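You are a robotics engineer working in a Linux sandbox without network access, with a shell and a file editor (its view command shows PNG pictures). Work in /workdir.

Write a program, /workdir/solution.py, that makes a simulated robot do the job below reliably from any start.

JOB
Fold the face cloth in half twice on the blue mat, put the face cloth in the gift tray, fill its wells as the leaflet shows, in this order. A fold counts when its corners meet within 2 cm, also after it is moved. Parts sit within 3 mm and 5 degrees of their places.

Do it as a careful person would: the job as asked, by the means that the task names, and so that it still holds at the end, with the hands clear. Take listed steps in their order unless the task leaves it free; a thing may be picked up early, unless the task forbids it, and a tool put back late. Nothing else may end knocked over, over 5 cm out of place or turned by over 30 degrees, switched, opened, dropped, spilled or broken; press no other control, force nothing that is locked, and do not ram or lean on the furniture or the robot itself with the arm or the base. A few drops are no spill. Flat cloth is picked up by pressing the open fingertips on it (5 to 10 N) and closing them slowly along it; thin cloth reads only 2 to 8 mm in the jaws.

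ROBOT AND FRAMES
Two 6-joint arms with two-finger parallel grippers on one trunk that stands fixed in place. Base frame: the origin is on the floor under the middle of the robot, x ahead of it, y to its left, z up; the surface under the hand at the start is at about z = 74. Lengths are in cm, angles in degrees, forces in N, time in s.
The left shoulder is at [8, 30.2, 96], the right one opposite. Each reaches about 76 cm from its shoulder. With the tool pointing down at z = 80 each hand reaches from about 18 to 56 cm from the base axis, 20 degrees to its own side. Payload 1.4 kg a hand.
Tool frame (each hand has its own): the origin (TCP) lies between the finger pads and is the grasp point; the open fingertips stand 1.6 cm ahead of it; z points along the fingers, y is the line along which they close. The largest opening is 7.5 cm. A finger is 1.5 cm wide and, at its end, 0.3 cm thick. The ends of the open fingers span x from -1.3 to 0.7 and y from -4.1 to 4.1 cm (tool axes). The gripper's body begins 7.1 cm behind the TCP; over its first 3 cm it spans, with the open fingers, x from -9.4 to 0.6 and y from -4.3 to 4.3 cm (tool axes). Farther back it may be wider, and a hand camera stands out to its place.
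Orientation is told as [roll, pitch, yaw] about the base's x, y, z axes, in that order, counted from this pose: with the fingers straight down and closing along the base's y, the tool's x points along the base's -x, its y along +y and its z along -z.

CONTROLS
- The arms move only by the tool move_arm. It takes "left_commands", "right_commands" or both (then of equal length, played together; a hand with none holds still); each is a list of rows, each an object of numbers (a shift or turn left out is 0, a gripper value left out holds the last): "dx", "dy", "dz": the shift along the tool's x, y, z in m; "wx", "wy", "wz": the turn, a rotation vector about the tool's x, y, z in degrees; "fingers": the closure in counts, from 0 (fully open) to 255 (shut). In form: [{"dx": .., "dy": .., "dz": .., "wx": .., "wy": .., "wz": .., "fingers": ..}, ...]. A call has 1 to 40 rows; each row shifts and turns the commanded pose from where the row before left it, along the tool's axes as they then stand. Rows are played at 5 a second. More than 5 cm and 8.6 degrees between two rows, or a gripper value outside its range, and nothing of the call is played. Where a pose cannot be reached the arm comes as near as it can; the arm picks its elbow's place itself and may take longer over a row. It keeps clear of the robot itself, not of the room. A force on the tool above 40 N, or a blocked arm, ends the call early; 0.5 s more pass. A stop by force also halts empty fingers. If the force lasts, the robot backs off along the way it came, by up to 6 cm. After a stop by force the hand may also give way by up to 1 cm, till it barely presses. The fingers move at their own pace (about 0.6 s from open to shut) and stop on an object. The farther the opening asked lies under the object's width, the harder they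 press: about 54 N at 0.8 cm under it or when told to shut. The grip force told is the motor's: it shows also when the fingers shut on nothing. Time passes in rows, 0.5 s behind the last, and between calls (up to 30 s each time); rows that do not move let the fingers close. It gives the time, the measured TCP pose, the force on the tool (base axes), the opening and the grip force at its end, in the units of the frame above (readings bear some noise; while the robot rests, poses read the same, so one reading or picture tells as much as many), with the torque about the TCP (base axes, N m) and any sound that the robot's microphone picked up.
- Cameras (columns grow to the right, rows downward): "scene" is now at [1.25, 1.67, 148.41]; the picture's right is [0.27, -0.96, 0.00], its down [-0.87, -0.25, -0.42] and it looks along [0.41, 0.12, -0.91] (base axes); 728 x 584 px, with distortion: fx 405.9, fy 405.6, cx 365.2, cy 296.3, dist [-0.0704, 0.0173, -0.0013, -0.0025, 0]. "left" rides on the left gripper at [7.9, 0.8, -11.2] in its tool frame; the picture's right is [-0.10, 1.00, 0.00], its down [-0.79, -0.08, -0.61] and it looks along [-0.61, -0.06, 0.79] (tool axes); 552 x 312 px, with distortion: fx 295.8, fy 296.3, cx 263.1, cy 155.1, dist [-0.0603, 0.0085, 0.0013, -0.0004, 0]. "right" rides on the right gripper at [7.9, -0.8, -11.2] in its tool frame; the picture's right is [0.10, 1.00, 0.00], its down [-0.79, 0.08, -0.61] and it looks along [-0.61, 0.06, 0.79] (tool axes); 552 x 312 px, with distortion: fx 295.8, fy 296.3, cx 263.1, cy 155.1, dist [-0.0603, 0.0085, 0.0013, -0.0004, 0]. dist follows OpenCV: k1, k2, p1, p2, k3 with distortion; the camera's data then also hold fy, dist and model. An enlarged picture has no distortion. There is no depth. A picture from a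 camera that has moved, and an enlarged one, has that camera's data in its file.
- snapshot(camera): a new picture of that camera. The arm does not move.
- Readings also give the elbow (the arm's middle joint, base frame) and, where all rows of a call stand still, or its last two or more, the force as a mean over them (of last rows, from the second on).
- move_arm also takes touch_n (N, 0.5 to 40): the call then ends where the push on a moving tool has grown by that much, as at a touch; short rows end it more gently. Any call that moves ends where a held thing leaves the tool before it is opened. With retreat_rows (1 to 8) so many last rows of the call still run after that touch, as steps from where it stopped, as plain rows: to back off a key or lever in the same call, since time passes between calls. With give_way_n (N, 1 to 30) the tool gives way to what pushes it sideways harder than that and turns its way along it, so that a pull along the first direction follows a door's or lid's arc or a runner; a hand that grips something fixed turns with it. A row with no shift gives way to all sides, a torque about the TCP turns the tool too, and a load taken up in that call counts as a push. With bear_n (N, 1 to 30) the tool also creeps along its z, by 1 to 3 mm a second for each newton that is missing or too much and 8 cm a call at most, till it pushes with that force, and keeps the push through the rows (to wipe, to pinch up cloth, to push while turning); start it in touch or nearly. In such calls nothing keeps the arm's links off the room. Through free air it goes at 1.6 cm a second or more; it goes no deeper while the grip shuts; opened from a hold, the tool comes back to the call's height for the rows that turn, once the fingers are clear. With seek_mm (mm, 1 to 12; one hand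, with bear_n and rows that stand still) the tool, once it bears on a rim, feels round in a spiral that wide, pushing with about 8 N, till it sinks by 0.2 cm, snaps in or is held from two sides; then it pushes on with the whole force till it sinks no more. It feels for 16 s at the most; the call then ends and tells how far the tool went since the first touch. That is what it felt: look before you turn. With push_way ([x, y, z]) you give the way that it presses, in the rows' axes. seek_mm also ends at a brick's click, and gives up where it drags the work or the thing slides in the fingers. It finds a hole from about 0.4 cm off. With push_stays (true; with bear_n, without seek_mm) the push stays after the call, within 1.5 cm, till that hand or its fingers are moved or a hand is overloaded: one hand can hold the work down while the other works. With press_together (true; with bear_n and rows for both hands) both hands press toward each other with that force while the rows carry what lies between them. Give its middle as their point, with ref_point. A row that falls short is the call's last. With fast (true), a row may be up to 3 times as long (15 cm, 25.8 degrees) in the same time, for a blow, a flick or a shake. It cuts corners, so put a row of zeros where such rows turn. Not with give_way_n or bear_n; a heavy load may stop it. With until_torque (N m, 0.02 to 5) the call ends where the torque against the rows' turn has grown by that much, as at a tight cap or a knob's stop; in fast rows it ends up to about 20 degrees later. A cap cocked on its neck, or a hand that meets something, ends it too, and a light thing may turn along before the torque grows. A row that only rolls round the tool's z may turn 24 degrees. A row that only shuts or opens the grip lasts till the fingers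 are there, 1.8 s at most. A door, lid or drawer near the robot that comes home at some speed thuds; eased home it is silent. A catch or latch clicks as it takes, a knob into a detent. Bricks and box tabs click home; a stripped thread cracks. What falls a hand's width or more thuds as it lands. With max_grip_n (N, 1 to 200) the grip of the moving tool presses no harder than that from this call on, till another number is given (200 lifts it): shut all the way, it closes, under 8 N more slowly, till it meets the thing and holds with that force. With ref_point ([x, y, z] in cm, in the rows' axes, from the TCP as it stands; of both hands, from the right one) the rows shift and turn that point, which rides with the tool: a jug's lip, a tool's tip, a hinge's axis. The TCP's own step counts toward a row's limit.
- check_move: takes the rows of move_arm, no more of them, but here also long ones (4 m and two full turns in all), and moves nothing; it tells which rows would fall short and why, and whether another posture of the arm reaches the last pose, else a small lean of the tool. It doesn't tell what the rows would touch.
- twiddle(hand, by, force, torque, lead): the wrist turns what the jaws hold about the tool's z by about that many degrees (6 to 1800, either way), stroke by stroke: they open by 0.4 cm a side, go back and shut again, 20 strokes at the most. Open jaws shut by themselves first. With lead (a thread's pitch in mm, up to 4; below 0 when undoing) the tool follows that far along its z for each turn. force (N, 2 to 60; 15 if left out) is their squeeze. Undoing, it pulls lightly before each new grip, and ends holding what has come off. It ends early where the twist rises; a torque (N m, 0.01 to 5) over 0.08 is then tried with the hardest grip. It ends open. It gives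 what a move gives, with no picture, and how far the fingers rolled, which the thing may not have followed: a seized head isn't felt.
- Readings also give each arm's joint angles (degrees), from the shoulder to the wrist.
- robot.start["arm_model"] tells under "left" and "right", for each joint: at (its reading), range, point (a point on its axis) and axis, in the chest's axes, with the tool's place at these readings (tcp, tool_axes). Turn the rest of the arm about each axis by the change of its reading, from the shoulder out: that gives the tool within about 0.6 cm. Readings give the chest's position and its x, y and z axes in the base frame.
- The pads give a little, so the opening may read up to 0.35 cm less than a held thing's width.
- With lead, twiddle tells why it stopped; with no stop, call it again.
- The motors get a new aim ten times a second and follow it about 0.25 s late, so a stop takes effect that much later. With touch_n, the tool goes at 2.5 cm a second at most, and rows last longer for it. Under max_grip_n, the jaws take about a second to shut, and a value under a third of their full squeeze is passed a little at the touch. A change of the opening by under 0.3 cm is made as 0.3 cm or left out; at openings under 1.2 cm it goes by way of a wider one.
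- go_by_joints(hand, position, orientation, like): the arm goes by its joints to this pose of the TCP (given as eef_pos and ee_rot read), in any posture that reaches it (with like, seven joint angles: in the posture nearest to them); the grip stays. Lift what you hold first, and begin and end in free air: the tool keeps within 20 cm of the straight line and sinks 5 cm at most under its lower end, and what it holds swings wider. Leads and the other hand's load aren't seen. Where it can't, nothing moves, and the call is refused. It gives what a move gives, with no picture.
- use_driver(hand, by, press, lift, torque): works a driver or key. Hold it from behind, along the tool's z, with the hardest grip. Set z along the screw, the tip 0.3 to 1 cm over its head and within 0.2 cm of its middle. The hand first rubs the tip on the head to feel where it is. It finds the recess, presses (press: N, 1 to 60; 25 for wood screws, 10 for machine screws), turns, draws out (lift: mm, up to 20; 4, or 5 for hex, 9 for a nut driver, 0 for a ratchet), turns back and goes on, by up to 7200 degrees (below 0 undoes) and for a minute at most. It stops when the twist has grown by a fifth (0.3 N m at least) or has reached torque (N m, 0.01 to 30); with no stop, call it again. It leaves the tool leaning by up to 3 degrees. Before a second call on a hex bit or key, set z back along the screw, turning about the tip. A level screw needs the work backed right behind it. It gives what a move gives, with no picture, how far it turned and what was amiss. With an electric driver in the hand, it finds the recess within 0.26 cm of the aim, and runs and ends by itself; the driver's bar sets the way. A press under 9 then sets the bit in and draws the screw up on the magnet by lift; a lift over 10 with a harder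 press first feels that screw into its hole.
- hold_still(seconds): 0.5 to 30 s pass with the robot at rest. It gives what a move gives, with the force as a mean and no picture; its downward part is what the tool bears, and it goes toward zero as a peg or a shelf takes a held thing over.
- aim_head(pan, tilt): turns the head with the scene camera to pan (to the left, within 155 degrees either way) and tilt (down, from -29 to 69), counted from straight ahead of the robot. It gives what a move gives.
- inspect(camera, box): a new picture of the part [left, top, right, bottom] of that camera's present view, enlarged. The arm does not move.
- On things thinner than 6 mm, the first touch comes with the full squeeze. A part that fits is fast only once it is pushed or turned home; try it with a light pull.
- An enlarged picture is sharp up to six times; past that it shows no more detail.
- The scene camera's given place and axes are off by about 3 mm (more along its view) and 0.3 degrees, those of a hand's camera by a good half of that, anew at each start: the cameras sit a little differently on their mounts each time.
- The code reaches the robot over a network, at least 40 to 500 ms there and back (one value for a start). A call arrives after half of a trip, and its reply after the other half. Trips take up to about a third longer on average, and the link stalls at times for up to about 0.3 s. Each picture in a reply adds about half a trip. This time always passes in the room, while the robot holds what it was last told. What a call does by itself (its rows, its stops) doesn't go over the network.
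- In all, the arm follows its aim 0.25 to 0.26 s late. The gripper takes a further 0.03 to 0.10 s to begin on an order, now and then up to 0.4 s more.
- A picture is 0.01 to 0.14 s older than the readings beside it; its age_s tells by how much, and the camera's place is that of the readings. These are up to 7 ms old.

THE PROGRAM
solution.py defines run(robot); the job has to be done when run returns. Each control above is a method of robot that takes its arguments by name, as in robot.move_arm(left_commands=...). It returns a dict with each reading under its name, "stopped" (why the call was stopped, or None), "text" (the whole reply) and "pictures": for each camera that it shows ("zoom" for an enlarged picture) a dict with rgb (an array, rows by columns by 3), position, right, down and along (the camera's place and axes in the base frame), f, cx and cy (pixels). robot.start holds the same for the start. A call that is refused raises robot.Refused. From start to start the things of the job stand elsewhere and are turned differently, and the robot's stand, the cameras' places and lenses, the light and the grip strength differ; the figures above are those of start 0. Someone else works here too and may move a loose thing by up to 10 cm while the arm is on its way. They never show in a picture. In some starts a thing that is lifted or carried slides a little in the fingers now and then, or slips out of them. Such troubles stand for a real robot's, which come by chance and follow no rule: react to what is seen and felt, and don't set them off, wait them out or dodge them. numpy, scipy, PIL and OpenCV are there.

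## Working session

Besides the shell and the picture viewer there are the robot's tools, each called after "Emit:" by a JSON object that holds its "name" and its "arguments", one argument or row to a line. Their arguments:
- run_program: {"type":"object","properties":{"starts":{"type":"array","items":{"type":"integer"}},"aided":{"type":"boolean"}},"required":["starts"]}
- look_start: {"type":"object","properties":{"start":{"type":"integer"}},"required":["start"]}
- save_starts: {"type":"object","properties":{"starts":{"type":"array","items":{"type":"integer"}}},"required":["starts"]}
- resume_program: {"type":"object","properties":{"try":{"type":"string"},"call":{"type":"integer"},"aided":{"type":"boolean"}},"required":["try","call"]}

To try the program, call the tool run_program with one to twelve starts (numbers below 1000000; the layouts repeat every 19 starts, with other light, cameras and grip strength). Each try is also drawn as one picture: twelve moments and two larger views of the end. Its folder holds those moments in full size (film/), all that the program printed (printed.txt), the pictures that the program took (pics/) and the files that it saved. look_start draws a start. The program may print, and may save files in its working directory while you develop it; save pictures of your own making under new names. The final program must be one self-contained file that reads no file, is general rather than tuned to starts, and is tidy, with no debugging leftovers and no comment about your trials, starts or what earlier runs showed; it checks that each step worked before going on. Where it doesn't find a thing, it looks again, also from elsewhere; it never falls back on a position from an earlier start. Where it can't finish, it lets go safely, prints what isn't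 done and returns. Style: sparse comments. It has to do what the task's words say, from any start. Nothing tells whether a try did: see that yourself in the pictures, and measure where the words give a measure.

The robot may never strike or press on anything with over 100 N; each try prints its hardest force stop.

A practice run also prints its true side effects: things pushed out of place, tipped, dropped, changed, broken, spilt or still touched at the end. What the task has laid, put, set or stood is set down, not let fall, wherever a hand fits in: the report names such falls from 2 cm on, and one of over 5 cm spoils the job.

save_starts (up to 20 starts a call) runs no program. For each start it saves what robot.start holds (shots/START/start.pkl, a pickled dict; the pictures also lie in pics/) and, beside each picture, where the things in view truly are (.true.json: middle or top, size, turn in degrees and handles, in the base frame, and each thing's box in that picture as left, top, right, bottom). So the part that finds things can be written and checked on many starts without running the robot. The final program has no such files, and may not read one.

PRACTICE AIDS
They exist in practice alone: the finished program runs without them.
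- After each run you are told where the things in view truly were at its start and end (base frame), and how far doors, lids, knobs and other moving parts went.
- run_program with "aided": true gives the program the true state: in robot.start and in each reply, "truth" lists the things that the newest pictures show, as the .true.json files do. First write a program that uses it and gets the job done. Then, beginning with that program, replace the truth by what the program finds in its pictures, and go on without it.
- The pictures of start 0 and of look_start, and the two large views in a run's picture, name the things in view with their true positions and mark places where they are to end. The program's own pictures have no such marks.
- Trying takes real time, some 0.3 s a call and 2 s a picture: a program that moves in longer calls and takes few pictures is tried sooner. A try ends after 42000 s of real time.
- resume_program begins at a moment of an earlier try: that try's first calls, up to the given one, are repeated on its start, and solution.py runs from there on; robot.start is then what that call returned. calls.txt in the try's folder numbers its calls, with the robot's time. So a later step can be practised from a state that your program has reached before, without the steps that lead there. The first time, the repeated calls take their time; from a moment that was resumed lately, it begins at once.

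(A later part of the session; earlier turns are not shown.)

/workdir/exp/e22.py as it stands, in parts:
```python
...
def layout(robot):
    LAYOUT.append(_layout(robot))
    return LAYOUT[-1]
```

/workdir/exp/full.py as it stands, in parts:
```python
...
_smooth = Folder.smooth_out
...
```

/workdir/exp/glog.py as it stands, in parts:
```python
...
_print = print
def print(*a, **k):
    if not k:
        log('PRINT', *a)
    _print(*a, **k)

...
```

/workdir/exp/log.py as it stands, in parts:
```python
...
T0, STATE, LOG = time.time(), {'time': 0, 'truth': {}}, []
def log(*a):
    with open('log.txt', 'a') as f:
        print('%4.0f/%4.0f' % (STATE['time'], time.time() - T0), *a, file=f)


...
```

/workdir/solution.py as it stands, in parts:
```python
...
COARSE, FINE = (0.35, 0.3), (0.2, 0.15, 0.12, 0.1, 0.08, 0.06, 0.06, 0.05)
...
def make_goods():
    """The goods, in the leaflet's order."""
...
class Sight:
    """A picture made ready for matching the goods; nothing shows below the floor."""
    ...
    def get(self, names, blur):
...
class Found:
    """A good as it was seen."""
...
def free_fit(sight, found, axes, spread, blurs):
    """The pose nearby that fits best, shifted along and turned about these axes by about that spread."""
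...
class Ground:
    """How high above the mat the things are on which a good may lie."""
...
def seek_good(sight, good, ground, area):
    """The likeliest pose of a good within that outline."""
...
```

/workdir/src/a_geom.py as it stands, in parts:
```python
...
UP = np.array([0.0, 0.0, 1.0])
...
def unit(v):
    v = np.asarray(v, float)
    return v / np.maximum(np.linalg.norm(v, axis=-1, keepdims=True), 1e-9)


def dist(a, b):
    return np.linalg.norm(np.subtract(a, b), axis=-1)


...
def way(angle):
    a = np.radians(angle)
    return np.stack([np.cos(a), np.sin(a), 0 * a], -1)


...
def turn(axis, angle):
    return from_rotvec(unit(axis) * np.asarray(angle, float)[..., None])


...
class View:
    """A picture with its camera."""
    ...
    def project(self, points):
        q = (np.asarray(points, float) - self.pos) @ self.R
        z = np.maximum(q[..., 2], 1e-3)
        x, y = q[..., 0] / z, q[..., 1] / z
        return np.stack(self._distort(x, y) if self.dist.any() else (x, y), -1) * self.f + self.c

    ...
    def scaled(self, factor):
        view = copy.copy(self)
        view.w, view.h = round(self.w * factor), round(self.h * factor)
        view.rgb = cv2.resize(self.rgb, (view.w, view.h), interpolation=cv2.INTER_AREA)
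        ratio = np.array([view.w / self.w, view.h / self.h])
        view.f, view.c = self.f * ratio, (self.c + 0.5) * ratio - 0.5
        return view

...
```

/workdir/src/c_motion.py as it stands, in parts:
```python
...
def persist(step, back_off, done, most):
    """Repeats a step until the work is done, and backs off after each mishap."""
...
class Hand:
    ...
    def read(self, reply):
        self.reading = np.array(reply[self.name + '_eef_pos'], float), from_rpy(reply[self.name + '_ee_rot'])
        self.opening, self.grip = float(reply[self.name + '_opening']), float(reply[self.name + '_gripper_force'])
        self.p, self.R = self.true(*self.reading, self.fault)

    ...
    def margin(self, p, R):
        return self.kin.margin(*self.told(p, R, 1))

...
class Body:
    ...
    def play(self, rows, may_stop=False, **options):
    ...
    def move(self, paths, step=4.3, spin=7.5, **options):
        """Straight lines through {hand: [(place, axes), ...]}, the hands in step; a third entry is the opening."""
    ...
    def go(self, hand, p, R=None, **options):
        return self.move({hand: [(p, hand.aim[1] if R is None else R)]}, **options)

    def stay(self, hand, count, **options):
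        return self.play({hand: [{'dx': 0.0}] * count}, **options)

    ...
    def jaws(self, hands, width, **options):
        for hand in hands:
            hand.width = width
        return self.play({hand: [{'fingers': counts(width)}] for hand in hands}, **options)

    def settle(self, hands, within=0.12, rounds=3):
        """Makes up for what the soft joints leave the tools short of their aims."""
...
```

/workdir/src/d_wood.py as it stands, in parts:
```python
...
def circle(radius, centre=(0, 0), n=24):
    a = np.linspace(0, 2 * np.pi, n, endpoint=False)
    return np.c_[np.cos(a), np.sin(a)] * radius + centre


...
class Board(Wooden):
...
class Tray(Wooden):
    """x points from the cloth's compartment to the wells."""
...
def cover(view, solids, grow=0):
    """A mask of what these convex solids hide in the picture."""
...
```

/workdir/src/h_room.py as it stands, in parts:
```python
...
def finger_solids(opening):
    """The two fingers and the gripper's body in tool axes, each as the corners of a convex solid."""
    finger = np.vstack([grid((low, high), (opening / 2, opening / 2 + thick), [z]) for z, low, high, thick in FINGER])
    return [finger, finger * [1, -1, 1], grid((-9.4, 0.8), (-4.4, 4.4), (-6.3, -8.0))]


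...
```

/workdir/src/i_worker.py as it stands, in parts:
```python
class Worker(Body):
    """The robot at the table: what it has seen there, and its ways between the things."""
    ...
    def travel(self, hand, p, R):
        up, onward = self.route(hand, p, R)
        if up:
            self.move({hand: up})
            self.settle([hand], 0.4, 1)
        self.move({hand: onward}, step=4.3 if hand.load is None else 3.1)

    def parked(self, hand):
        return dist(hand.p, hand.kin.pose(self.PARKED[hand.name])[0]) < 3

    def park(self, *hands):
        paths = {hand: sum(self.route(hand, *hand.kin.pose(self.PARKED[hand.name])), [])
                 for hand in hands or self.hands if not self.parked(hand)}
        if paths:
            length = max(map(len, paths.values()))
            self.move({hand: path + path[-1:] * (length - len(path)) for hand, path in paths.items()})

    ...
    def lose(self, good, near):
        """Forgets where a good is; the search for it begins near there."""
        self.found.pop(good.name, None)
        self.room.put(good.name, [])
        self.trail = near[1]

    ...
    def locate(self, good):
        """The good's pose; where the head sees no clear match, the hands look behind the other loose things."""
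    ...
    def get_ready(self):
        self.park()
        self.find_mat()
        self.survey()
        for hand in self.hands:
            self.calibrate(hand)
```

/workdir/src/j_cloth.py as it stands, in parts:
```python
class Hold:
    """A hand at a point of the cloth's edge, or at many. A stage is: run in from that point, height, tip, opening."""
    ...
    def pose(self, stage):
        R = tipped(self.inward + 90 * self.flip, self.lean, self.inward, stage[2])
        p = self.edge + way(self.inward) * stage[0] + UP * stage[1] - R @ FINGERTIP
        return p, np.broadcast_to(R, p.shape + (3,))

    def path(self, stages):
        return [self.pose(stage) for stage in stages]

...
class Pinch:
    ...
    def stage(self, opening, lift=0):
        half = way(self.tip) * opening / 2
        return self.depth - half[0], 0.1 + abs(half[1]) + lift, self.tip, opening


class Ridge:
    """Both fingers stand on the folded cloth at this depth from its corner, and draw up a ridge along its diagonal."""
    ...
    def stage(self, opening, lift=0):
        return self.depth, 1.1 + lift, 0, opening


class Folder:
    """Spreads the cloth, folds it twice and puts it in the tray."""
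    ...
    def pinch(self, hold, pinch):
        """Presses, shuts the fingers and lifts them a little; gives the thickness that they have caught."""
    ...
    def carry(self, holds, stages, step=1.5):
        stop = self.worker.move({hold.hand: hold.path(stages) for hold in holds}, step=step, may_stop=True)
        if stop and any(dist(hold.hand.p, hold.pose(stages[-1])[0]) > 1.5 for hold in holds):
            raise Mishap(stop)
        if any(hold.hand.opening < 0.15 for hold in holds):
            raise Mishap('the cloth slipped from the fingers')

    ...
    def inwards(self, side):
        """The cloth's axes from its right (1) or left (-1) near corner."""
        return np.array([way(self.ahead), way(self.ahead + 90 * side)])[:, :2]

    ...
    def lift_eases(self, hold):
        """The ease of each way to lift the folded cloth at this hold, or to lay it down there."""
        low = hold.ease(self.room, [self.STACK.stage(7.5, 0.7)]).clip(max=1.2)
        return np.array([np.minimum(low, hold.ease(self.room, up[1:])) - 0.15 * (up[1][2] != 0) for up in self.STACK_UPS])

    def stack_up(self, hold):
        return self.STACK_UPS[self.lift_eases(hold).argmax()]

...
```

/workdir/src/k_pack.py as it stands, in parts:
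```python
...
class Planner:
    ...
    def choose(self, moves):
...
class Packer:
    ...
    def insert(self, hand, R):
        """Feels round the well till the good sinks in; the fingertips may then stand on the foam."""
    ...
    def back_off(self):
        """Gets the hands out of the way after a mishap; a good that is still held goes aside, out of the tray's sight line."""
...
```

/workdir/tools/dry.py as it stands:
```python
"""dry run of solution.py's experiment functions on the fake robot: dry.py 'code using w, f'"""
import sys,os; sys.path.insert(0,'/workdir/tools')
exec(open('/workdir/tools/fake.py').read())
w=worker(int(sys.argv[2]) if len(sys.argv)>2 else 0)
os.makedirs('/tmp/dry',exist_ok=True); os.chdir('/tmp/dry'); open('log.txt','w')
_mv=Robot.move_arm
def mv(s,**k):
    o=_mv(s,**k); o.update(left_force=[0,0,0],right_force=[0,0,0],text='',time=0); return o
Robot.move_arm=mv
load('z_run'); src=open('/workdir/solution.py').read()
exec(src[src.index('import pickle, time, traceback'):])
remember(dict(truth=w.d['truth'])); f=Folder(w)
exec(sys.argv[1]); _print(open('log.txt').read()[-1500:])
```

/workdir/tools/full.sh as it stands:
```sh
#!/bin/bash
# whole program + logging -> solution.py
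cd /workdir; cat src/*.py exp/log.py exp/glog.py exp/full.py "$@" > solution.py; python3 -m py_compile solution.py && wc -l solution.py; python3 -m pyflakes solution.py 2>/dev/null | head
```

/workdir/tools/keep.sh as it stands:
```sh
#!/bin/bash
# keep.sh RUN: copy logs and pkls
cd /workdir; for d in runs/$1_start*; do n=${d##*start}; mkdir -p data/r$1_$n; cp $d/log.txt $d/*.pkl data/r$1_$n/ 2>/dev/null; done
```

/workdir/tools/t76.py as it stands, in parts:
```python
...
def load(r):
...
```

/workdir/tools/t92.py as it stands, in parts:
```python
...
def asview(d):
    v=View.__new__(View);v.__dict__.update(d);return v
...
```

```bash
cd /workdir && tools/full.sh >/dev/null && cat > tools/t151.py <<'EOF'
import sys,glob,pickle,time,numpy as np
sys.path.insert(0,'/workdir')
src=''.join(open(f).read() for f in sorted(glob.glob('/workdir/src/*.py')))
exec(src)
NAMES = dict(tin='balm tin', fizzer='bath fizzer', bottle='bath oil bottle', brush='nail brush', soap='lilac soap')
G={g.name:g for g in make_goods()}
def ld(f):
    d=pickle.load(open(f,'rb'));v=View.__new__(View);v.__dict__.update(d['view']);return d,v
def fing(d,v): return cover(v,[s@d['R'].T+d['p'] for s in finger_solids(d['o'])],4)
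def fit(d,v,found):
    ray=unit(found.p-v.pos);s=Sight(v,d['mat'],found.p,fing(d,v),faint=0.1);a=unit(np.cross(ray,d['R'][:,0]))
    return free_fit(s,found,np.c_[np.cross(a,ray),a,ray],np.array([.65]*3+[1.5]*3),COARSE+FINE)
if sys.argv[1]=='a':
  for f in ['data/r049_492/g%03d_pick.pkl'%k for k in (9,10,11)]+['data/r049_489/g%03d_pick.pkl'%k for k in (14,15,16,17,18)]:
    d,v=ld(f);b=Found(G[d['name']],*d['before']);t=time.time()
    fits=[fit(d,v,Found(b.good,b.p+2.2*way(y),b.R)) for y in range(0,360,60)]
    print(f[-22:],' '.join('%.2f(%.1f)'%(x.score,dist(x.p,b.p)) for x in fits),'%.1fs'%(time.time()-t))
else:
  for f in [f for r in (487,490,491,493,495,496) for f in sorted(glob.glob('data/r049_%d/g*_pick.pkl'%r))[:1]]:
    d,v=ld(f);T=d['truth'];v=v.scaled(0.62)
    tray=Tray.__new__(Tray);tray.pose=d['tray'];board=Board.__new__(Board);b=T['goods board'];board.pose=np.array([*b['centre'][:2],b['yaw']+90.])
    gr=Ground(board,tray,True);out=[]
    s=Sight(v,d['mat'],d['before'][0],fing(d,v))
    for n,g in G.items():
        c=np.array(T[NAMES[n]]['centre']);px=v.project(c[None])[0];vis=(0<px[0]<v.w)and(0<px[1]<v.h)
        x=seek_good(s,g,gr,circle(14,d['before'][0][:2]))
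        out.append('%s %s'%(n+'*'*int(vis),'-' if x is None else '%.2f(%.0f)'%(x.score,dist(x.p,c))))
    print(f[-22:],*out)
EOF
(python3 tools/t151.py a & python3 tools/t151.py b; wait) 2>&1 | tail -20
```

```text
r049_487/g001_pick.pkl tin* 1.00(1) fizzer 0.56(32) bottle* 0.41(18) brush 0.82(18) soap -
r049_490/g001_pick.pkl tin* 1.10(1) fizzer* 1.10(2) bottle* 0.56(26) brush* 0.85(18) soap* 0.45(19)
r049_491/g001_pick.pkl tin* 1.12(1) fizzer 0.71(19) bottle* 0.73(4) brush* 0.54(11) soap 0.52(19)
r049_493/g001_pick.pkl tin* 0.67(2) fizzer* 0.43(33) bottle* 0.82(17) brush* 0.55(10) soap* 0.62(28)
r049_495/g001_pick.pkl tin* 1.07(1) fizzer 0.54(23) bottle* 0.76(2) brush* 0.67(26) soap* 0.44(20)
r049_496/g001_pick.pkl tin* 1.00(1) fizzer* 0.53(22) bottle* 0.49(20) brush* 0.80(0) soap* 0.43(33)
r049_492/g009_pick.pkl 0.25(1.3) 0.26(1.3) 1.11(3.2) 1.13(3.2) 1.11(3.2) 0.23(1.2) 4.0s
r049_492/g010_pick.pkl 0.36(2.0) 0.34(1.8) 1.04(3.2) 1.06(3.2) 1.04(3.2) 0.33(1.8) 4.4s
r049_492/g011_pick.pkl 0.35(3.7) 0.35(3.7) 1.07(3.0) 1.10(3.0) 1.08(3.0) 0.36(3.0) 4.5s
r049_489/g014_pick.pkl 0.19(3.1) 0.26(2.0) 0.18(1.8) 0.20(2.5) 0.17(1.2) 0.14(2.8) 4.5s
r049_489/g015_pick.pkl 0.45(2.4) 0.46(2.4) 0.33(3.9) 0.31(3.9) 0.13(3.8) 0.18(5.7) 4.1s
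r049_489/g016_pick.pkl 0.45(4.9) 0.32(3.3) 0.36(4.2) 0.42(3.3) 0.40(1.1) 0.48(4.9) 4.2s
r049_489/g017_pick.pkl 0.24(9.2) 0.17(4.8) 0.31(3.6) 0.30(3.2) 0.32(5.7) 0.38(3.3) 3.9s
r049_489/g018_pick.pkl 0.36(2.8) 0.34(2.7) 0.34(1.8) 0.35(1.7) 0.34(1.4) 0.33(1.9) 3.8s
```

```bash
cd /workdir && cat > exp/e30.py <<'EOF'


_whole = _run


def true_corners():
    return np.array(STATE['truth']['face cloth']['own_corners'], float)


def cycle(f, how, corner, inward, depth, spin, lay, grip, b):
    w, hold = f.worker, Hold(*how, corner, inward)
    hand = hold.hand
    ridge = Ridge()
    ridge.depth = depth
    f.STACK = ridge
    top = 18.2 + 4.8 - depth
    f.STACK_UPS = [[(depth, 3.1, 0, 1.5), (depth + 7, 10.1, 0.6 * tip, 1.5), (depth + 7, top, tip, 1.5)] for tip in (0, -25, 25)]
    marks = []

    def mark(name):
        c = true_corners()
        d = c[b] - np.delete(c, b, 0).mean(0)
        marks.append('%s %.1f %.1f %.1f o%.2f' % (name, *(d @ turn(UP, inward)), hand.opening))
    mark('pre')
    w.jaws([hand], 7.5)
    if w.parked(hand):
        w.travel(hand, *hold.pose(ridge.stage(7.5, 4)))
    else:
        w.go(hand, *hold.pose(ridge.stage(7.5, 4)))
    f.pinch(hold, ridge)
    mark('pinch')
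    if hand.opening < 0.5:
        log('CYCLE', depth, 'missed', *marks)
        w.jaws([hand], 7.5)
        return
    if grip < 100:
        w.play({hand: [{'fingers': 255}]}, max_grip_n=grip, may_stop=True)
    up = f.stack_up(hold)
    f.carry([hold], up, 1.8)
    mark('hang')
    p, R = hand.aim
    sign = max((1, -1), key=lambda s: hand.margin(p, turn(UP, 70 * s) @ R))
    w.move({hand: [(p, turn(UP, 70 * sign) @ R)]}, spin=spin, may_stop=True)
    mark('turn')
    w.move({hand: [(p, R)]}, spin=spin, may_stop=True)
    mark('back')
    if lay:
        f.carry([hold], [up[1], (depth + 1.5, 6.1, 0, 1.5), (depth - 1.5, 5.1, 0, 1.5), (depth + 0.3, 1.9, 0, 1.5)])
        mark('diag')
        push = dict(bear_n=4.5, push_way=(R.T @ -UP).tolist(), may_stop=True)
        p, R = hold.pose(ridge.stage(1.5, 0.5))
        push['push_way'] = (R.T @ -UP).tolist()
        w.settle([hand], 0.25, 1)
        w.stay(hand, 5, **push)
        w.move({hand: [(hand.p, R, opening) for opening in np.linspace(hand.opening, 7.5, 8)]}, **push)
        w.go(hand, p + UP * 7, step=2)
    else:
        f.carry([hold], up[1::-1])
        mark('diag')
        _smooth(f, hold)
    mark('end')
    c = true_corners()[:, :2]
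    log('CYCLE', depth, spin, lay, grip, hand.name, 'tip', up[2][2], '|', ' | '.join(marks), '| max %.1f top %.1f' % (dist(c[:, None], c).max(), STATE['truth']['face cloth']['top_z']))


def _run(robot):
    if 'truth' not in robot.start:
        return _whole(robot)
    w = Worker(robot)
    f = Folder(w)
    k = ORDER.get(layout(robot), 0)
    w.get_ready()
    Folder.to_tray = lambda self, quad: setattr(self, 'last', quad)
    persist(f.step, f.back_off, lambda: f.done == 2, 8)
    corner, inward = f.last[[0, 3][::f.side][0]] + [0.2, 0.6] @ f.inwards(f.side), f.ahead + 45 * f.side
    hold = f.choose(f.ridge_ways, corner, inward, lambda hold: f.lift_eases(hold).max() - abs(hold.lean) / 60)
    c0 = true_corners()
    b = c0[:, 2].argmin()
    for depth, spin, lay, grip in PLANS[k]:
        shift = np.median(true_corners() - c0, 0)[:2]
        try:
            cycle(f, (hold.hand, hold.flip, hold.lean), corner + shift, inward, depth, spin, lay, grip, b)
        except Mishap as e:
            log('CYCLE', depth, 'mishap', e)
            f.back_off()
    w.park()


ORDER = {6: 0, 7: 1, 8: 2, 9: 3, 11: 4, 17: 5}
PLANS = [[(3.0, 7.5, 0, 200), (3.0, 3, 1, 200), (4.8, 7.5, 1, 200), (4.8, 3, 0, 15)],
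         [(3.0, 3, 1, 200), (3.0, 7.5, 0, 15), (4.8, 7.5, 1, 15), (4.8, 3, 0, 200)],
         [(4.8, 7.5, 1, 15), (4.8, 3, 1, 200), (3.9, 7.5, 0, 200), (3.0, 3, 0, 200)],
         [(4.8, 3, 1, 200), (4.8, 7.5, 0, 15), (3.0, 7.5, 0, 200), (3.9, 3, 1, 200)],
         [(3.9, 3, 0, 200), (4.8, 7.5, 1, 200), (4.8, 3, 1, 15), (3.0, 7.5, 1, 200)],
         [(4.8, 3, 1, 15), (3.9, 7.5, 1, 15), (4.8, 7.5, 1, 200), (3.0, 3, 0, 200)]]
EOF
tools/full.sh exp/more.py exp/e30.py; cat > /tmp/d2.txt <<'EOF'
STATE['truth']['face cloth']=dict(own_corners=[[30,10,74],[30,10,75],[30,10,76],[30,10,77]],top_z=77,lies_open=.2,time=0)
_pn=Folder.pinch;Folder.pinch=lambda s,h,p:(_pn(s,h,p)+1,setattr(h.hand,"opening",1.4))[0]
for pl in PLANS[0]: cycle(f,(w.left,0,0),np.array([30.,10]),45,*pl,0);_print('fold',w.robot.calls,w.robot.rows)
w.snap=lambda h=None:asview(w.d['scene'],View)
import time;t=time.time();g=w.goods[1];w.lose(g,(30,30))
try: w.locate(g);_print('fold located',time.time()-t)
except Mishap as e: _print('fold',e,w.robot.calls,time.time()-t)
EOF
python3 tools/dry.py "$(cat /tmp/d2.txt)" 0 2>&1 | grep -v "^ " | cut -c1-250 | tail -12; python3 -c "print([n for n in range(499,520) if n%19 in (6,7,8,9,11,17)])"
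```

```text
2755 solution.py
fold 17 134
fold 31 258
fold 45 352
fold 62 474
fold the fizzer is not to be seen 74 6.108883857727051

[500, 501, 502, 503, 505, 511, 519]
```

Emit:
{"name": "run_program", "arguments": {
  "starts": [500,501,502,503,505,511],
  "aided": true
}}

```text
start 500: the program ran to its end; ended at 414 s after 188 calls; force stops 0; side effects: none; picture: runs/050_start500/film.png
truly, at the start (base frame, cm): face cloth middle [38.9, 13.5, 76.2], its own corners [[39.0, 21.3, 74.7], [33.6, 13.0, 74.3], [41.7, -0.3, 74.3], [46.5, 21.3, 74.5]], 33% lying open; blue mat top [52.2, 12.0, 74.0], turned 90.0 degrees; gift tray top [30.9, -19.9, 74.5], turned 79.0 degrees; gift tray middle [37.2, -21.2, 75.4], turned -101.0 degrees; bath oil bottle middle [32.7, 29.2, 77.8], turned 142.0 degrees; balm tin middle [43.2, 27.7, 75.4], turned -120.0 degrees; bath fizzer middle [25.2, 49.8, 76.5], turned -57.0 degrees; lilac soap middle [39.6, 54.0, 77.2], turned -158.0 degrees; nail brush middle [43.1, 45.7, 76.6], turned 8.0 degrees; goods board middle [37.8, 46.6, 74.4], turned -83.0 degrees
truly, at the end (base frame, cm): face cloth middle [34.8, -0.6, 75.4], its own corners [[28.0, -6.7, 75.3], [30.6, -8.2, 74.3], [29.9, -8.5, 74.8], [30.1, -8.6, 75.6]], 26% lying open; blue mat top [52.2, 12.0, 74.0], turned 90.0 degrees; gift tray top [30.9, -19.9, 74.5], turned 79.0 degrees; gift tray middle [37.2, -21.2, 75.4], turned -101.0 degrees; bath oil bottle middle [32.7, 29.2, 77.8], turned 142.0 degrees; balm tin middle [43.2, 27.7, 75.4], turned -120.0 degrees; bath fizzer middle [25.2, 49.8, 76.5], turned -57.0 degrees; lilac soap middle [39.6, 54.0, 77.2], turned -158.0 degrees; nail brush middle [43.1, 45.7, 76.6], turned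 8.0 degrees

start 501: the program ran to its end; ended at 405 s after 185 calls; force stops 0; side effects: none; picture: runs/050_start501/film.png
truly, at the start (base frame, cm): face cloth middle [35.1, 10.2, 76.2], its own corners [[35.1, 17.6, 74.3], [30.1, 9.0, 74.3], [39.6, -3.3, 74.3], [41.7, 18.8, 74.4]], 33% lying open; blue mat top [52.2, 17.0, 74.0], turned 90.0 degrees; gift tray top [29.7, -16.2, 74.5], turned 91.0 degrees; gift tray middle [36.2, -16.1, 75.4], turned -89.0 degrees; bath oil bottle middle [37.0, 46.6, 78.7], turned 50.0 degrees; balm tin middle [39.7, 32.8, 75.4], turned -127.0 degrees; bath fizzer middle [46.6, 59.9, 76.1], turned 124.0 degrees; lilac soap middle [38.8, 58.1, 77.2], turned -35.0 degrees; nail brush middle [29.2, 39.3, 76.4], turned 116.0 degrees; goods board middle [35.3, 49.9, 74.4], turned -94.0 degrees
truly, at the end (base frame, cm): face cloth middle [33.9, 4.8, 75.3], its own corners [[27.4, -0.9, 76.0], [26.2, -0.3, 74.3], [28.3, -3.1, 74.4], [27.5, -2.4, 75.5]], 27% lying open; blue mat top [52.2, 17.0, 74.0], turned 90.0 degrees; gift tray top [29.7, -16.2, 74.5], turned 91.0 degrees; gift tray middle [36.2, -16.1, 75.4], turned -89.0 degrees; bath oil bottle middle [37.0, 46.6, 78.7], turned 50.0 degrees; balm tin middle [39.7, 32.8, 75.4], turned -127.0 degrees; bath fizzer middle [46.6, 59.9, 76.1], turned 124.0 degrees; lilac soap middle [38.8, 58.1, 77.2], turned -35.0 degrees; nail brush middle [29.2, 39.3, 76.4], turned 116.0 degrees

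start 502: the program ran to its end; ended at 426 s after 185 calls; force stops 0; side effects: none; picture: runs/050_start502/film.png
truly, at the start (base frame, cm): face cloth middle [34.2, 9.8, 76.2], its own corners [[36.8, 16.9, 74.8], [28.9, 10.5, 74.3], [31.7, -4.2, 74.3], [43.5, 15.4, 74.4]], 33% lying open; blue mat top [52.2, 12.0, 74.0], turned 90.0 degrees; gift tray top [32.2, -21.6, 74.5], turned 91.0 degrees; gift tray middle [38.7, -21.5, 75.4], turned -89.0 degrees; bath oil bottle middle [42.5, 29.4, 77.8], turned 71.0 degrees; balm tin middle [32.7, 27.6, 75.4], turned 137.0 degrees; bath fizzer middle [20.2, 55.8, 76.2], turned -132.0 degrees; lilac soap middle [43.5, 55.9, 77.0], turned -76.0 degrees; nail brush middle [24.9, 33.7, 76.3], turned -118.0 degrees; goods board middle [34.2, 45.4, 74.4], turned -91.0 degrees
truly, at the end (base frame, cm): face cloth middle [33.4, -0.7, 75.8], its own corners [[27.0, -9.1, 76.8], [29.9, 3.2, 74.3], [26.3, -8.8, 75.5], [26.1, -8.9, 76.1]], 27% lying open; blue mat top [52.2, 12.0, 74.0], turned 90.0 degrees; gift tray top [32.2, -21.6, 74.5], turned 91.0 degrees; gift tray middle [38.7, -21.5, 75.4], turned -89.0 degrees; bath oil bottle middle [42.5, 29.4, 77.8], turned 71.0 degrees; balm tin middle [32.7, 27.6, 75.4], turned 137.0 degrees; bath fizzer middle [20.2, 55.8, 76.2], turned -132.0 degrees; lilac soap middle [43.5, 55.9, 77.0], turned -76.0 degrees; nail brush middle [24.9, 33.7, 76.3], turned -118.0 degrees

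start 503: the program ran to its end; ended at 412 s after 192 calls; force stops 0; side effects: none; picture: runs/050_start503/film.png
truly, at the start (base frame, cm): face cloth middle [39.0, 22.8, 76.0], its own corners [[40.0, 30.3, 74.4], [33.3, 22.9, 74.3], [39.5, 8.5, 74.3], [47.5, 30.5, 74.4]], 35% lying open; blue mat top [52.2, 27.0, 74.0], turned 90.0 degrees; gift tray top [29.3, -0.3, 74.5], turned 70.0 degrees; gift tray middle [35.4, -2.5, 75.4], turned -110.0 degrees; bath oil bottle middle [41.9, 60.7, 78.7], turned 41.0 degrees; balm tin middle [44.7, 43.9, 75.4], turned -49.0 degrees; bath fizzer middle [18.2, 61.1, 76.1], turned 58.0 degrees; lilac soap middle [29.8, 70.7, 77.0], turned 80.0 degrees; nail brush middle [31.8, 53.6, 76.6], turned 55.0 degrees; goods board middle [33.0, 60.0, 74.4], turned -90.0 degrees
truly, at the end (base frame, cm): face cloth middle [41.0, 15.9, 76.0], its own corners [[34.5, 9.6, 76.1], [37.9, 9.1, 74.3], [35.4, 8.4, 76.0], [35.9, 8.7, 76.5]], 22% lying open; blue mat top [52.2, 27.0, 74.0], turned 90.0 degrees; gift tray top [29.3, -0.3, 74.5], turned 70.0 degrees; gift tray middle [35.4, -2.5, 75.4], turned -110.0 degrees; bath oil bottle middle [41.9, 60.7, 78.7], turned 41.0 degrees; balm tin middle [44.7, 43.9, 75.4], turned -49.0 degrees; bath fizzer middle [18.2, 61.1, 76.1], turned 58.0 degrees; lilac soap middle [29.8, 70.7, 77.0], turned 80.0 degrees; nail brush middle [31.8, 53.6, 76.6], turned 55.0 degrees; teal t-shirt middle [37.2, -74.0, 76.2], its own corners (two of the hem, then the upper outer ends) [[32.1, -76.3, 74.3], [37.6, -73.4, 74.2], [40.4, -80.2, 74.1], [32.8, -62.5, 74.1]], the middle of its top edge [41.7, -70.5, 74.2], 22% lying open

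start 505: the program ran to its end; ended at 394 s after 189 calls; force stops 0; side effects: none; picture: runs/050_start505/film.png
truly, at the start (base frame, cm): face cloth middle [38.2, 19.2, 76.2], its own corners [[37.5, 26.8, 74.3], [33.0, 17.9, 74.3], [42.8, 5.7, 74.3], [44.3, 28.2, 74.5]], 33% lying open; blue mat top [52.2, 17.0, 74.0], turned 90.0 degrees; gift tray top [26.0, -17.0, 74.5], turned 88.0 degrees; gift tray middle [32.5, -17.3, 75.4], turned -92.0 degrees; bath oil bottle middle [44.3, 44.1, 78.7], turned -103.0 degrees; balm tin middle [29.5, 42.0, 76.3], turned 19.0 degrees; bath fizzer middle [22.0, 57.6, 76.5], turned 40.0 degrees; lilac soap middle [44.4, 57.4, 77.2], turned 151.0 degrees; nail brush middle [44.8, 32.7, 75.7], turned 145.0 degrees; goods board middle [32.6, 49.1, 74.4], turned -88.0 degrees
truly, at the end (base frame, cm): face cloth middle [34.8, 2.4, 75.5], its own corners [[28.3, -3.0, 75.8], [30.3, -4.4, 74.3], [29.8, -4.6, 75.4], [29.4, -4.9, 76.7]], 24% lying open; blue mat top [52.2, 17.0, 74.0], turned 90.0 degrees; gift tray top [26.0, -17.0, 74.5], turned 88.0 degrees; gift tray middle [32.5, -17.3, 75.4], turned -92.0 degrees; bath oil bottle middle [44.3, 44.1, 78.7], turned -103.0 degrees; balm tin middle [29.5, 42.0, 76.3], turned 19.0 degrees; bath fizzer middle [22.0, 57.6, 76.5], turned 40.0 degrees; lilac soap middle [44.4, 57.4, 77.2], turned 151.0 degrees; nail brush middle [44.8, 32.7, 75.7], turned 145.0 degrees

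start 511: the program ran to its end; ended at 379 s after 193 calls; force stops 0; side effects: none; picture: runs/050_start511/film.png
truly, at the start (base frame, cm): face cloth middle [36.9, 30.5, 76.2], its own corners [[37.7, 38.4, 74.3], [31.8, 30.2, 74.3], [37.8, 16.3, 74.3], [45.7, 37.4, 74.4]], 33% lying open; blue mat top [52.2, 27.0, 74.0], turned 90.0 degrees; gift tray top [26.8, -3.8, 74.5], turned 77.0 degrees; gift tray middle [33.2, -5.3, 75.4], turned -103.0 degrees; bath oil bottle middle [28.2, 43.5, 77.8], turned -30.0 degrees; balm tin middle [37.8, 44.8, 75.4], turned -28.0 degrees; lilac soap middle [35.9, 64.0, 77.2], turned -123.0 degrees; nail brush middle [33.9, 54.8, 76.6], turned 46.0 degrees; goods board middle [33.0, 60.0, 74.4], turned -90.0 degrees
truly, at the end (base frame, cm): face cloth middle [35.6, 13.3, 75.9], its own corners [[28.1, 7.7, 76.4], [29.7, 8.0, 74.9], [29.8, 6.4, 75.6], [29.3, 6.2, 76.2]], 23% lying open; blue mat top [52.2, 27.0, 74.0], turned 90.0 degrees; gift tray top [26.8, -3.8, 74.5], turned 77.0 degrees; gift tray middle [33.2, -5.3, 75.4], turned -103.0 degrees; bath oil bottle middle [28.2, 43.5, 77.8], turned -30.0 degrees; balm tin middle [37.8, 44.8, 75.4], turned -28.0 degrees; bath fizzer middle [25.2, 70.7, 76.1], turned -118.0 degrees; lilac soap middle [35.9, 64.0, 77.2], turned -123.0 degrees; nail brush middle [33.9, 54.8, 76.6], turned 46.0 degrees; teal t-shirt middle [37.2, -74.0, 76.2], its own corners (two of the hem, then the upper outer ends) [[32.2, -76.3, 74.3], [37.6, -73.4, 74.2], [40.5, -80.2, 74.1], [32.8, -62.5, 74.1]], the middle of its top edge [41.7, -70.5, 74.2], 22% lying open
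```

```bash
cd /workdir && tools/keep.sh 050; for d in data/r050_*; do echo $d; grep "== fold_twice" $d/log.txt | sed 's/.*t7[0-9.]* //' | cut -c1-100; grep "CYCLE\|PRINT" $d/log.txt | sed 's/^ *[0-9]*\/ *//; s/CYCLE //' | cut -c1-290; done
```

```text
data/r050_500
1 1-0(-0.1 -0.0) 2-1(-0.3 -0.9) 3-0(0.1 -1.4) 3-2(0.5 -0.5) max 1.4
1452 3.0 7.5 0 200 left tip 0 | pre 0.6 0.5 -1.2 o4.26 | pinch 0.5 -1.5 -2.2 o1.29 | hang 0.4 -1.1 -2.4 o1.26 | turn -0.7 -0.9 -2.5 o1.23 | back 0.3 -1.1 -2.4 o1.23 | diag 0.4 -1.3 -2.4 o1.23 | end 0.4 -0.2 -1.6 o7.50 | max 1.7 top 77.6
1853 3.0 3 1 200 left tip 0 | pre 0.4 -0.2 -1.6 o7.50 | pinch 0.5 -1.7 -1.7 o1.50 | hang 0.7 -1.9 -1.9 o1.50 | turn -1.3 -1.2 -2.1 o1.44 | back 0.6 -1.9 -2.1 o1.44 | diag 0.6 -1.9 -2.1 o1.44 | end 0.5 -0.8 -0.9 o7.50 | max 2.7 top 77.7
2260 4.8 7.5 1 200 left tip 0 | pre 0.5 -0.8 -0.9 o7.50 | pinch 0.3 -1.1 -0.7 o1.56 | hang 0.3 -1.1 -0.7 o1.56 | turn -1.2 -0.4 -1.4 o1.53 | back -0.1 -1.2 -1.4 o1.50 | diag -0.1 -1.2 -1.4 o1.50 | end 0.4 -0.8 -1.0 o7.50 | max 3.0 top 78.1
2809 4.8 3 0 15 left tip 0 | pre 0.4 -0.8 -1.0 o7.50 | pinch 0.7 -2.0 -1.0 o1.47 | hang 0.7 -2.1 -0.9 o1.71 | turn -1.5 -1.6 -0.9 o1.65 | back 1.1 -2.2 -0.8 o1.59 | diag 1.1 -2.4 -1.4 o1.59 | end 0.6 -1.1 -0.9 o7.50 | max 3.0 top 77.6
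data/r050_501
1 1-0(-0.9 -0.4) 2-1(-0.3 -0.8) 3-0(-1.2 -1.3) 3-2(-0.1 -0.1) max 1.8
1507 3.0 3 1 200 left tip 0 | pre 0.3 0.4 -1.9 o4.26 | pinch -0.2 -1.1 -2.7 o1.16 | hang -0.1 -1.0 -2.6 o1.16 | turn -1.1 -0.3 -2.9 o1.10 | back -0.3 -1.1 -3.0 o1.06 | diag -0.5 -0.8 -2.8 o1.06 | end 0.3 0.1 -1.4 o7.50 | max 1.4 top 77.2
1828 3.0 7.5 0 15 left tip 0 | pre 0.3 0.1 -1.4 o7.50 | pinch 0.0 -1.3 -1.6 o1.41 | hang 0.2 -1.5 -1.6 o1.67 | turn -1.0 -0.5 -1.9 o1.63 | back 0.1 -1.3 -2.1 o1.61 | diag 0.1 -1.3 -2.1 o1.61 | end -0.1 0.3 -1.5 o7.50 | max 1.4 top 77.5
2197 4.8 7.5 1 15 left tip 0 | pre -0.1 0.3 -1.5 o7.50 | pinch -0.2 -0.8 -1.5 o1.48 | hang -0.3 -0.7 -1.7 o1.77 | turn -1.0 0.0 -2.2 o1.71 | back -0.5 -0.7 -2.1 o1.69 | diag -0.6 -1.1 -1.8 o1.67 | end -0.3 0.0 -1.2 o7.50 | max 2.4 top 77.2
2708 4.8 3 0 200 left tip 0 | pre -0.3 0.0 -1.2 o7.50 | pinch -0.7 -0.7 -2.2 o1.35 | hang -0.5 -0.5 -3.3 o1.35 | turn -1.1 -1.1 -5.6 o1.29 | back 0.8 -0.1 -5.6 o1.27 | diag 0.1 -0.2 -3.7 o1.27 | end 0.2 2.4 -1.0 o7.49 | max 3.5 top 77.0
data/r050_502
1 1-0(-0.4 0.3) 2-1(-0.3 -1.4) 3-0(-0.8 -0.8) 3-2(-0.1 0.3) max 1.4
1613 4.8 7.5 1 15 left tip 0 | pre 0.7 0.6 -1.6 o4.35 | pinch 0.0 -0.1 -2.4 o1.27 | hang 0.2 -0.1 -2.5 o1.54 | turn -0.2 0.0 -2.6 o1.45 | back -0.1 -0.4 -2.3 o1.31 | diag -1.3 -0.1 -3.5 o1.31 | end -0.4 1.2 -1.9 o7.47 | max 1.9 top 77.7
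2023 4.8 3 1 200 left tip 0 | pre -0.4 1.2 -1.9 o7.47 | pinch -0.4 -1.4 -3.2 o1.31 | hang -0.0 -2.6 -3.7 o1.31 | turn 5.1 -6.9 -19.1 o1.27 | back 7.3 1.3 -19.2 o1.24 | diag 9.8 5.5 -2.9 o1.24 | end 10.7 6.8 -0.6 o7.50 | max 13.4 top 79.0
2467 3.9 7.5 0 200 left tip 0 | pre 10.7 6.8 -0.6 o7.50 | pinch 10.1 6.0 -2.7 o1.45 | hang 6.8 3.7 -14.0 o1.45 | turn 5.0 -4.5 -14.2 o1.38 | back 5.7 3.8 -16.0 o1.33 | diag 10.2 4.6 -3.9 o1.33 | end 10.7 3.9 -0.9 o7.47 | max 11.7 top 78.5
2920 3.0 3 0 200 left tip 0 | pre 10.7 3.9 -0.9 o7.47 | pinch 9.7 3.4 -2.8 o1.29 | hang 7.1 4.6 -15.3 o1.29 | turn 5.2 -3.8 -16.6 o1.22 | back 7.3 3.8 -16.9 o1.22 | diag 10.8 3.4 -4.9 o1.22 | end 10.9 6.3 -1.8 o7.45 | max 12.7 top 78.1
data/r050_503
1 1-0(0.3 -0.8) 2-1(-1.1 -0.4) 3-0(0.2 -0.9) 3-2(1.0 0.3) max 1.4
1602 4.8 3 1 200 left tip 0 | pre 0.3 -0.4 -1.9 o4.26 | pinch -0.4 -0.0 -2.8 o1.18 | hang 0.2 0.3 -4.7 o1.18 | turn -0.7 -1.1 -4.6 o1.11 | back 0.5 -0.9 -4.8 o1.05 | diag 0.3 -1.1 -2.2 o1.05 | end 0.9 -1.4 -1.0 o7.50 | max 2.1 top 78.1
2106 4.8 7.5 0 15 left tip 0 | pre 0.9 -1.4 -1.0 o7.50 | pinch 1.1 -1.8 -1.3 o1.72 | hang 1.1 -1.8 -1.2 o2.06 | turn -1.3 -1.6 -1.4 o1.99 | back 0.9 -2.0 -1.6 o1.99 | diag 0.9 -2.0 -1.6 o1.99 | end 1.2 -1.4 -2.1 o7.50 | max 2.3 top 78.0
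2635 3.0 7.5 0 200 left tip 0 | pre 1.2 -1.4 -2.1 o7.50 | pinch 1.3 -0.4 -1.9 o1.43 | hang 1.3 -0.4 -1.9 o1.43 | turn 0.0 -1.3 -1.8 o1.39 | back 1.3 -0.4 -2.1 o1.36 | diag 1.4 -0.5 -2.1 o1.36 | end 1.7 -1.5 -1.6 o7.46 | max 3.0 top 78.5
3115 3.9 3 1 200 left tip 0 | pre 1.7 -1.5 -1.6 o7.46 | pinch 1.8 -1.3 -1.7 o1.57 | hang 1.9 -1.5 -1.6 o1.57 | turn -0.3 -1.9 -1.6 o1.53 | back 1.6 -1.2 -1.9 o1.53 | diag 1.7 -1.2 -1.8 o1.53 | end 2.0 -1.8 -1.9 o7.50 | max 3.4 top 78.9
data/r050_505
1 1-0(0.1 -0.4) 2-1(-0.3 -0.7) 3-0(0.4 -2.3) 3-2(0.7 -1.2) max 2.4
1544 3.9 3 0 200 left tip 0 | pre 0.6 0.5 -1.2 o4.32 | pinch 0.3 -1.4 -2.3 o1.27 | hang 0.3 -1.2 -2.3 o1.27 | turn -0.8 -0.6 -2.0 o1.19 | back -0.0 -0.7 -2.1 o1.16 | diag 0.1 -1.0 -2.3 o1.16 | end 0.4 0.1 -1.4 o7.51 | max 2.3 top 77.4
1845 4.8 7.5 1 200 left tip 0 | pre 0.4 0.1 -1.4 o7.51 | pinch 0.3 -1.8 -1.8 o1.38 | hang 0.3 -1.8 -1.7 o1.35 | turn -1.7 -1.2 -1.5 o1.32 | back 0.5 -2.3 -1.3 o1.30 | diag 0.6 -2.5 -1.5 o1.30 | end 0.3 -0.0 -1.6 o7.51 | max 2.2 top 77.7
2202 4.8 3 1 15 left tip 0 | pre 0.3 -0.0 -1.6 o7.51 | pinch 0.8 -2.8 -1.7 o1.35 | hang 1.4 -3.2 -1.3 o1.59 | turn -2.3 -2.4 -1.5 o1.57 | back 1.8 -3.4 -1.3 o1.51 | diag 1.3 -3.0 -1.9 o1.51 | end 0.3 -0.2 -1.8 o7.48 | max 2.2 top 77.8
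2681 3.0 7.5 1 200 left tip 0 | pre 0.3 -0.2 -1.8 o7.48 | pinch 0.4 -0.7 -1.6 o1.22 | hang 0.4 -0.7 -1.7 o1.19 | turn -0.8 -0.6 -1.9 o1.16 | back 0.4 -1.1 -1.7 o1.13 | diag 0.4 -1.1 -1.5 o1.13 | end 0.6 -1.0 -1.7 o7.45 | max 2.4 top 78.0
data/r050_511
1 1-0(0.6 -0.5) 2-1(-0.1 -0.7) 3-0(0.4 -1.5) 3-2(-0.1 -0.2) max 1.5
1567 4.8 3 1 15 left tip 0 | pre 0.5 0.0 -1.5 o4.29 | pinch -0.6 -0.2 -3.2 o1.23 | hang 0.1 -1.0 -4.8 o1.44 | turn -1.1 -1.3 -5.4 o1.41 | back 0.3 -1.1 -5.0 o1.38 | diag 0.4 -0.4 -3.0 o1.38 | end 1.1 1.3 -0.9 o7.50 | max 2.2 top 77.5
1845 3.9 7.5 1 15 left tip 0 | pre 1.1 1.3 -0.9 o7.50 | pinch 1.1 -0.5 -2.8 o1.59 | hang 1.2 -0.7 -2.8 o1.89 | turn -0.2 -1.3 -3.1 o1.86 | back 1.0 -1.0 -3.3 o1.86 | diag 1.0 -1.0 -3.2 o1.83 | end 0.7 0.4 -1.2 o7.50 | max 1.5 top 77.7
2192 4.8 7.5 1 200 left tip 0 | pre 0.7 0.4 -1.2 o7.50 | pinch 1.2 -1.4 -2.5 o1.53 | hang 1.1 -1.4 -2.6 o1.53 | turn -0.8 -1.7 -2.7 o1.50 | back 1.1 -1.8 -2.9 o1.47 | diag 1.1 -1.9 -3.1 o1.47 | end 0.6 1.0 -1.2 o7.50 | max 1.7 top 77.9
2785 3.0 3 0 200 left tip 0 | pre 0.6 1.0 -1.2 o7.50 | pinch 1.2 -1.2 -2.0 o1.29 | hang 1.3 -1.3 -1.9 o1.29 | turn -0.6 -1.6 -2.1 o1.23 | back 1.2 -1.3 -2.1 o1.23 | diag 1.2 -1.3 -2.1 o1.23 | end 1.3 0.5 -1.2 o7.50 | max 2.1 top 78.2
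```

```bash
cd /workdir; ls; wc -l src/*.py; cat tools/build.sh; cat tools/full.sh
```

```text
__pycache__
data
exp
old
pics
runs
shots
solution.py
src
start0
tab.py
tools
   136 src/a_geom.py
    86 src/b_kin.py
   187 src/c_motion.py
   223 src/d_wood.py
    50 src/e_colour.py
   304 src/f_goods.py
   160 src/g_clothsee.py
    77 src/h_room.py
   291 src/i_worker.py
   514 src/j_cloth.py
   360 src/k_pack.py
    17 src/z_run.py
  2405 total
#!/bin/bash
# usage: build.sh files...   (concatenate into solution.py)
cd /workdir; cat "$@" > solution.py; python3 -m py_compile solution.py && wc -l solution.py
#!/bin/bash
# whole program + logging -> solution.py
cd /workdir; cat src/*.py exp/log.py exp/glog.py exp/full.py "$@" > solution.py; python3 -m py_compile solution.py && wc -l solution.py; python3 -m pyflakes solution.py 2>/dev/null | head
```

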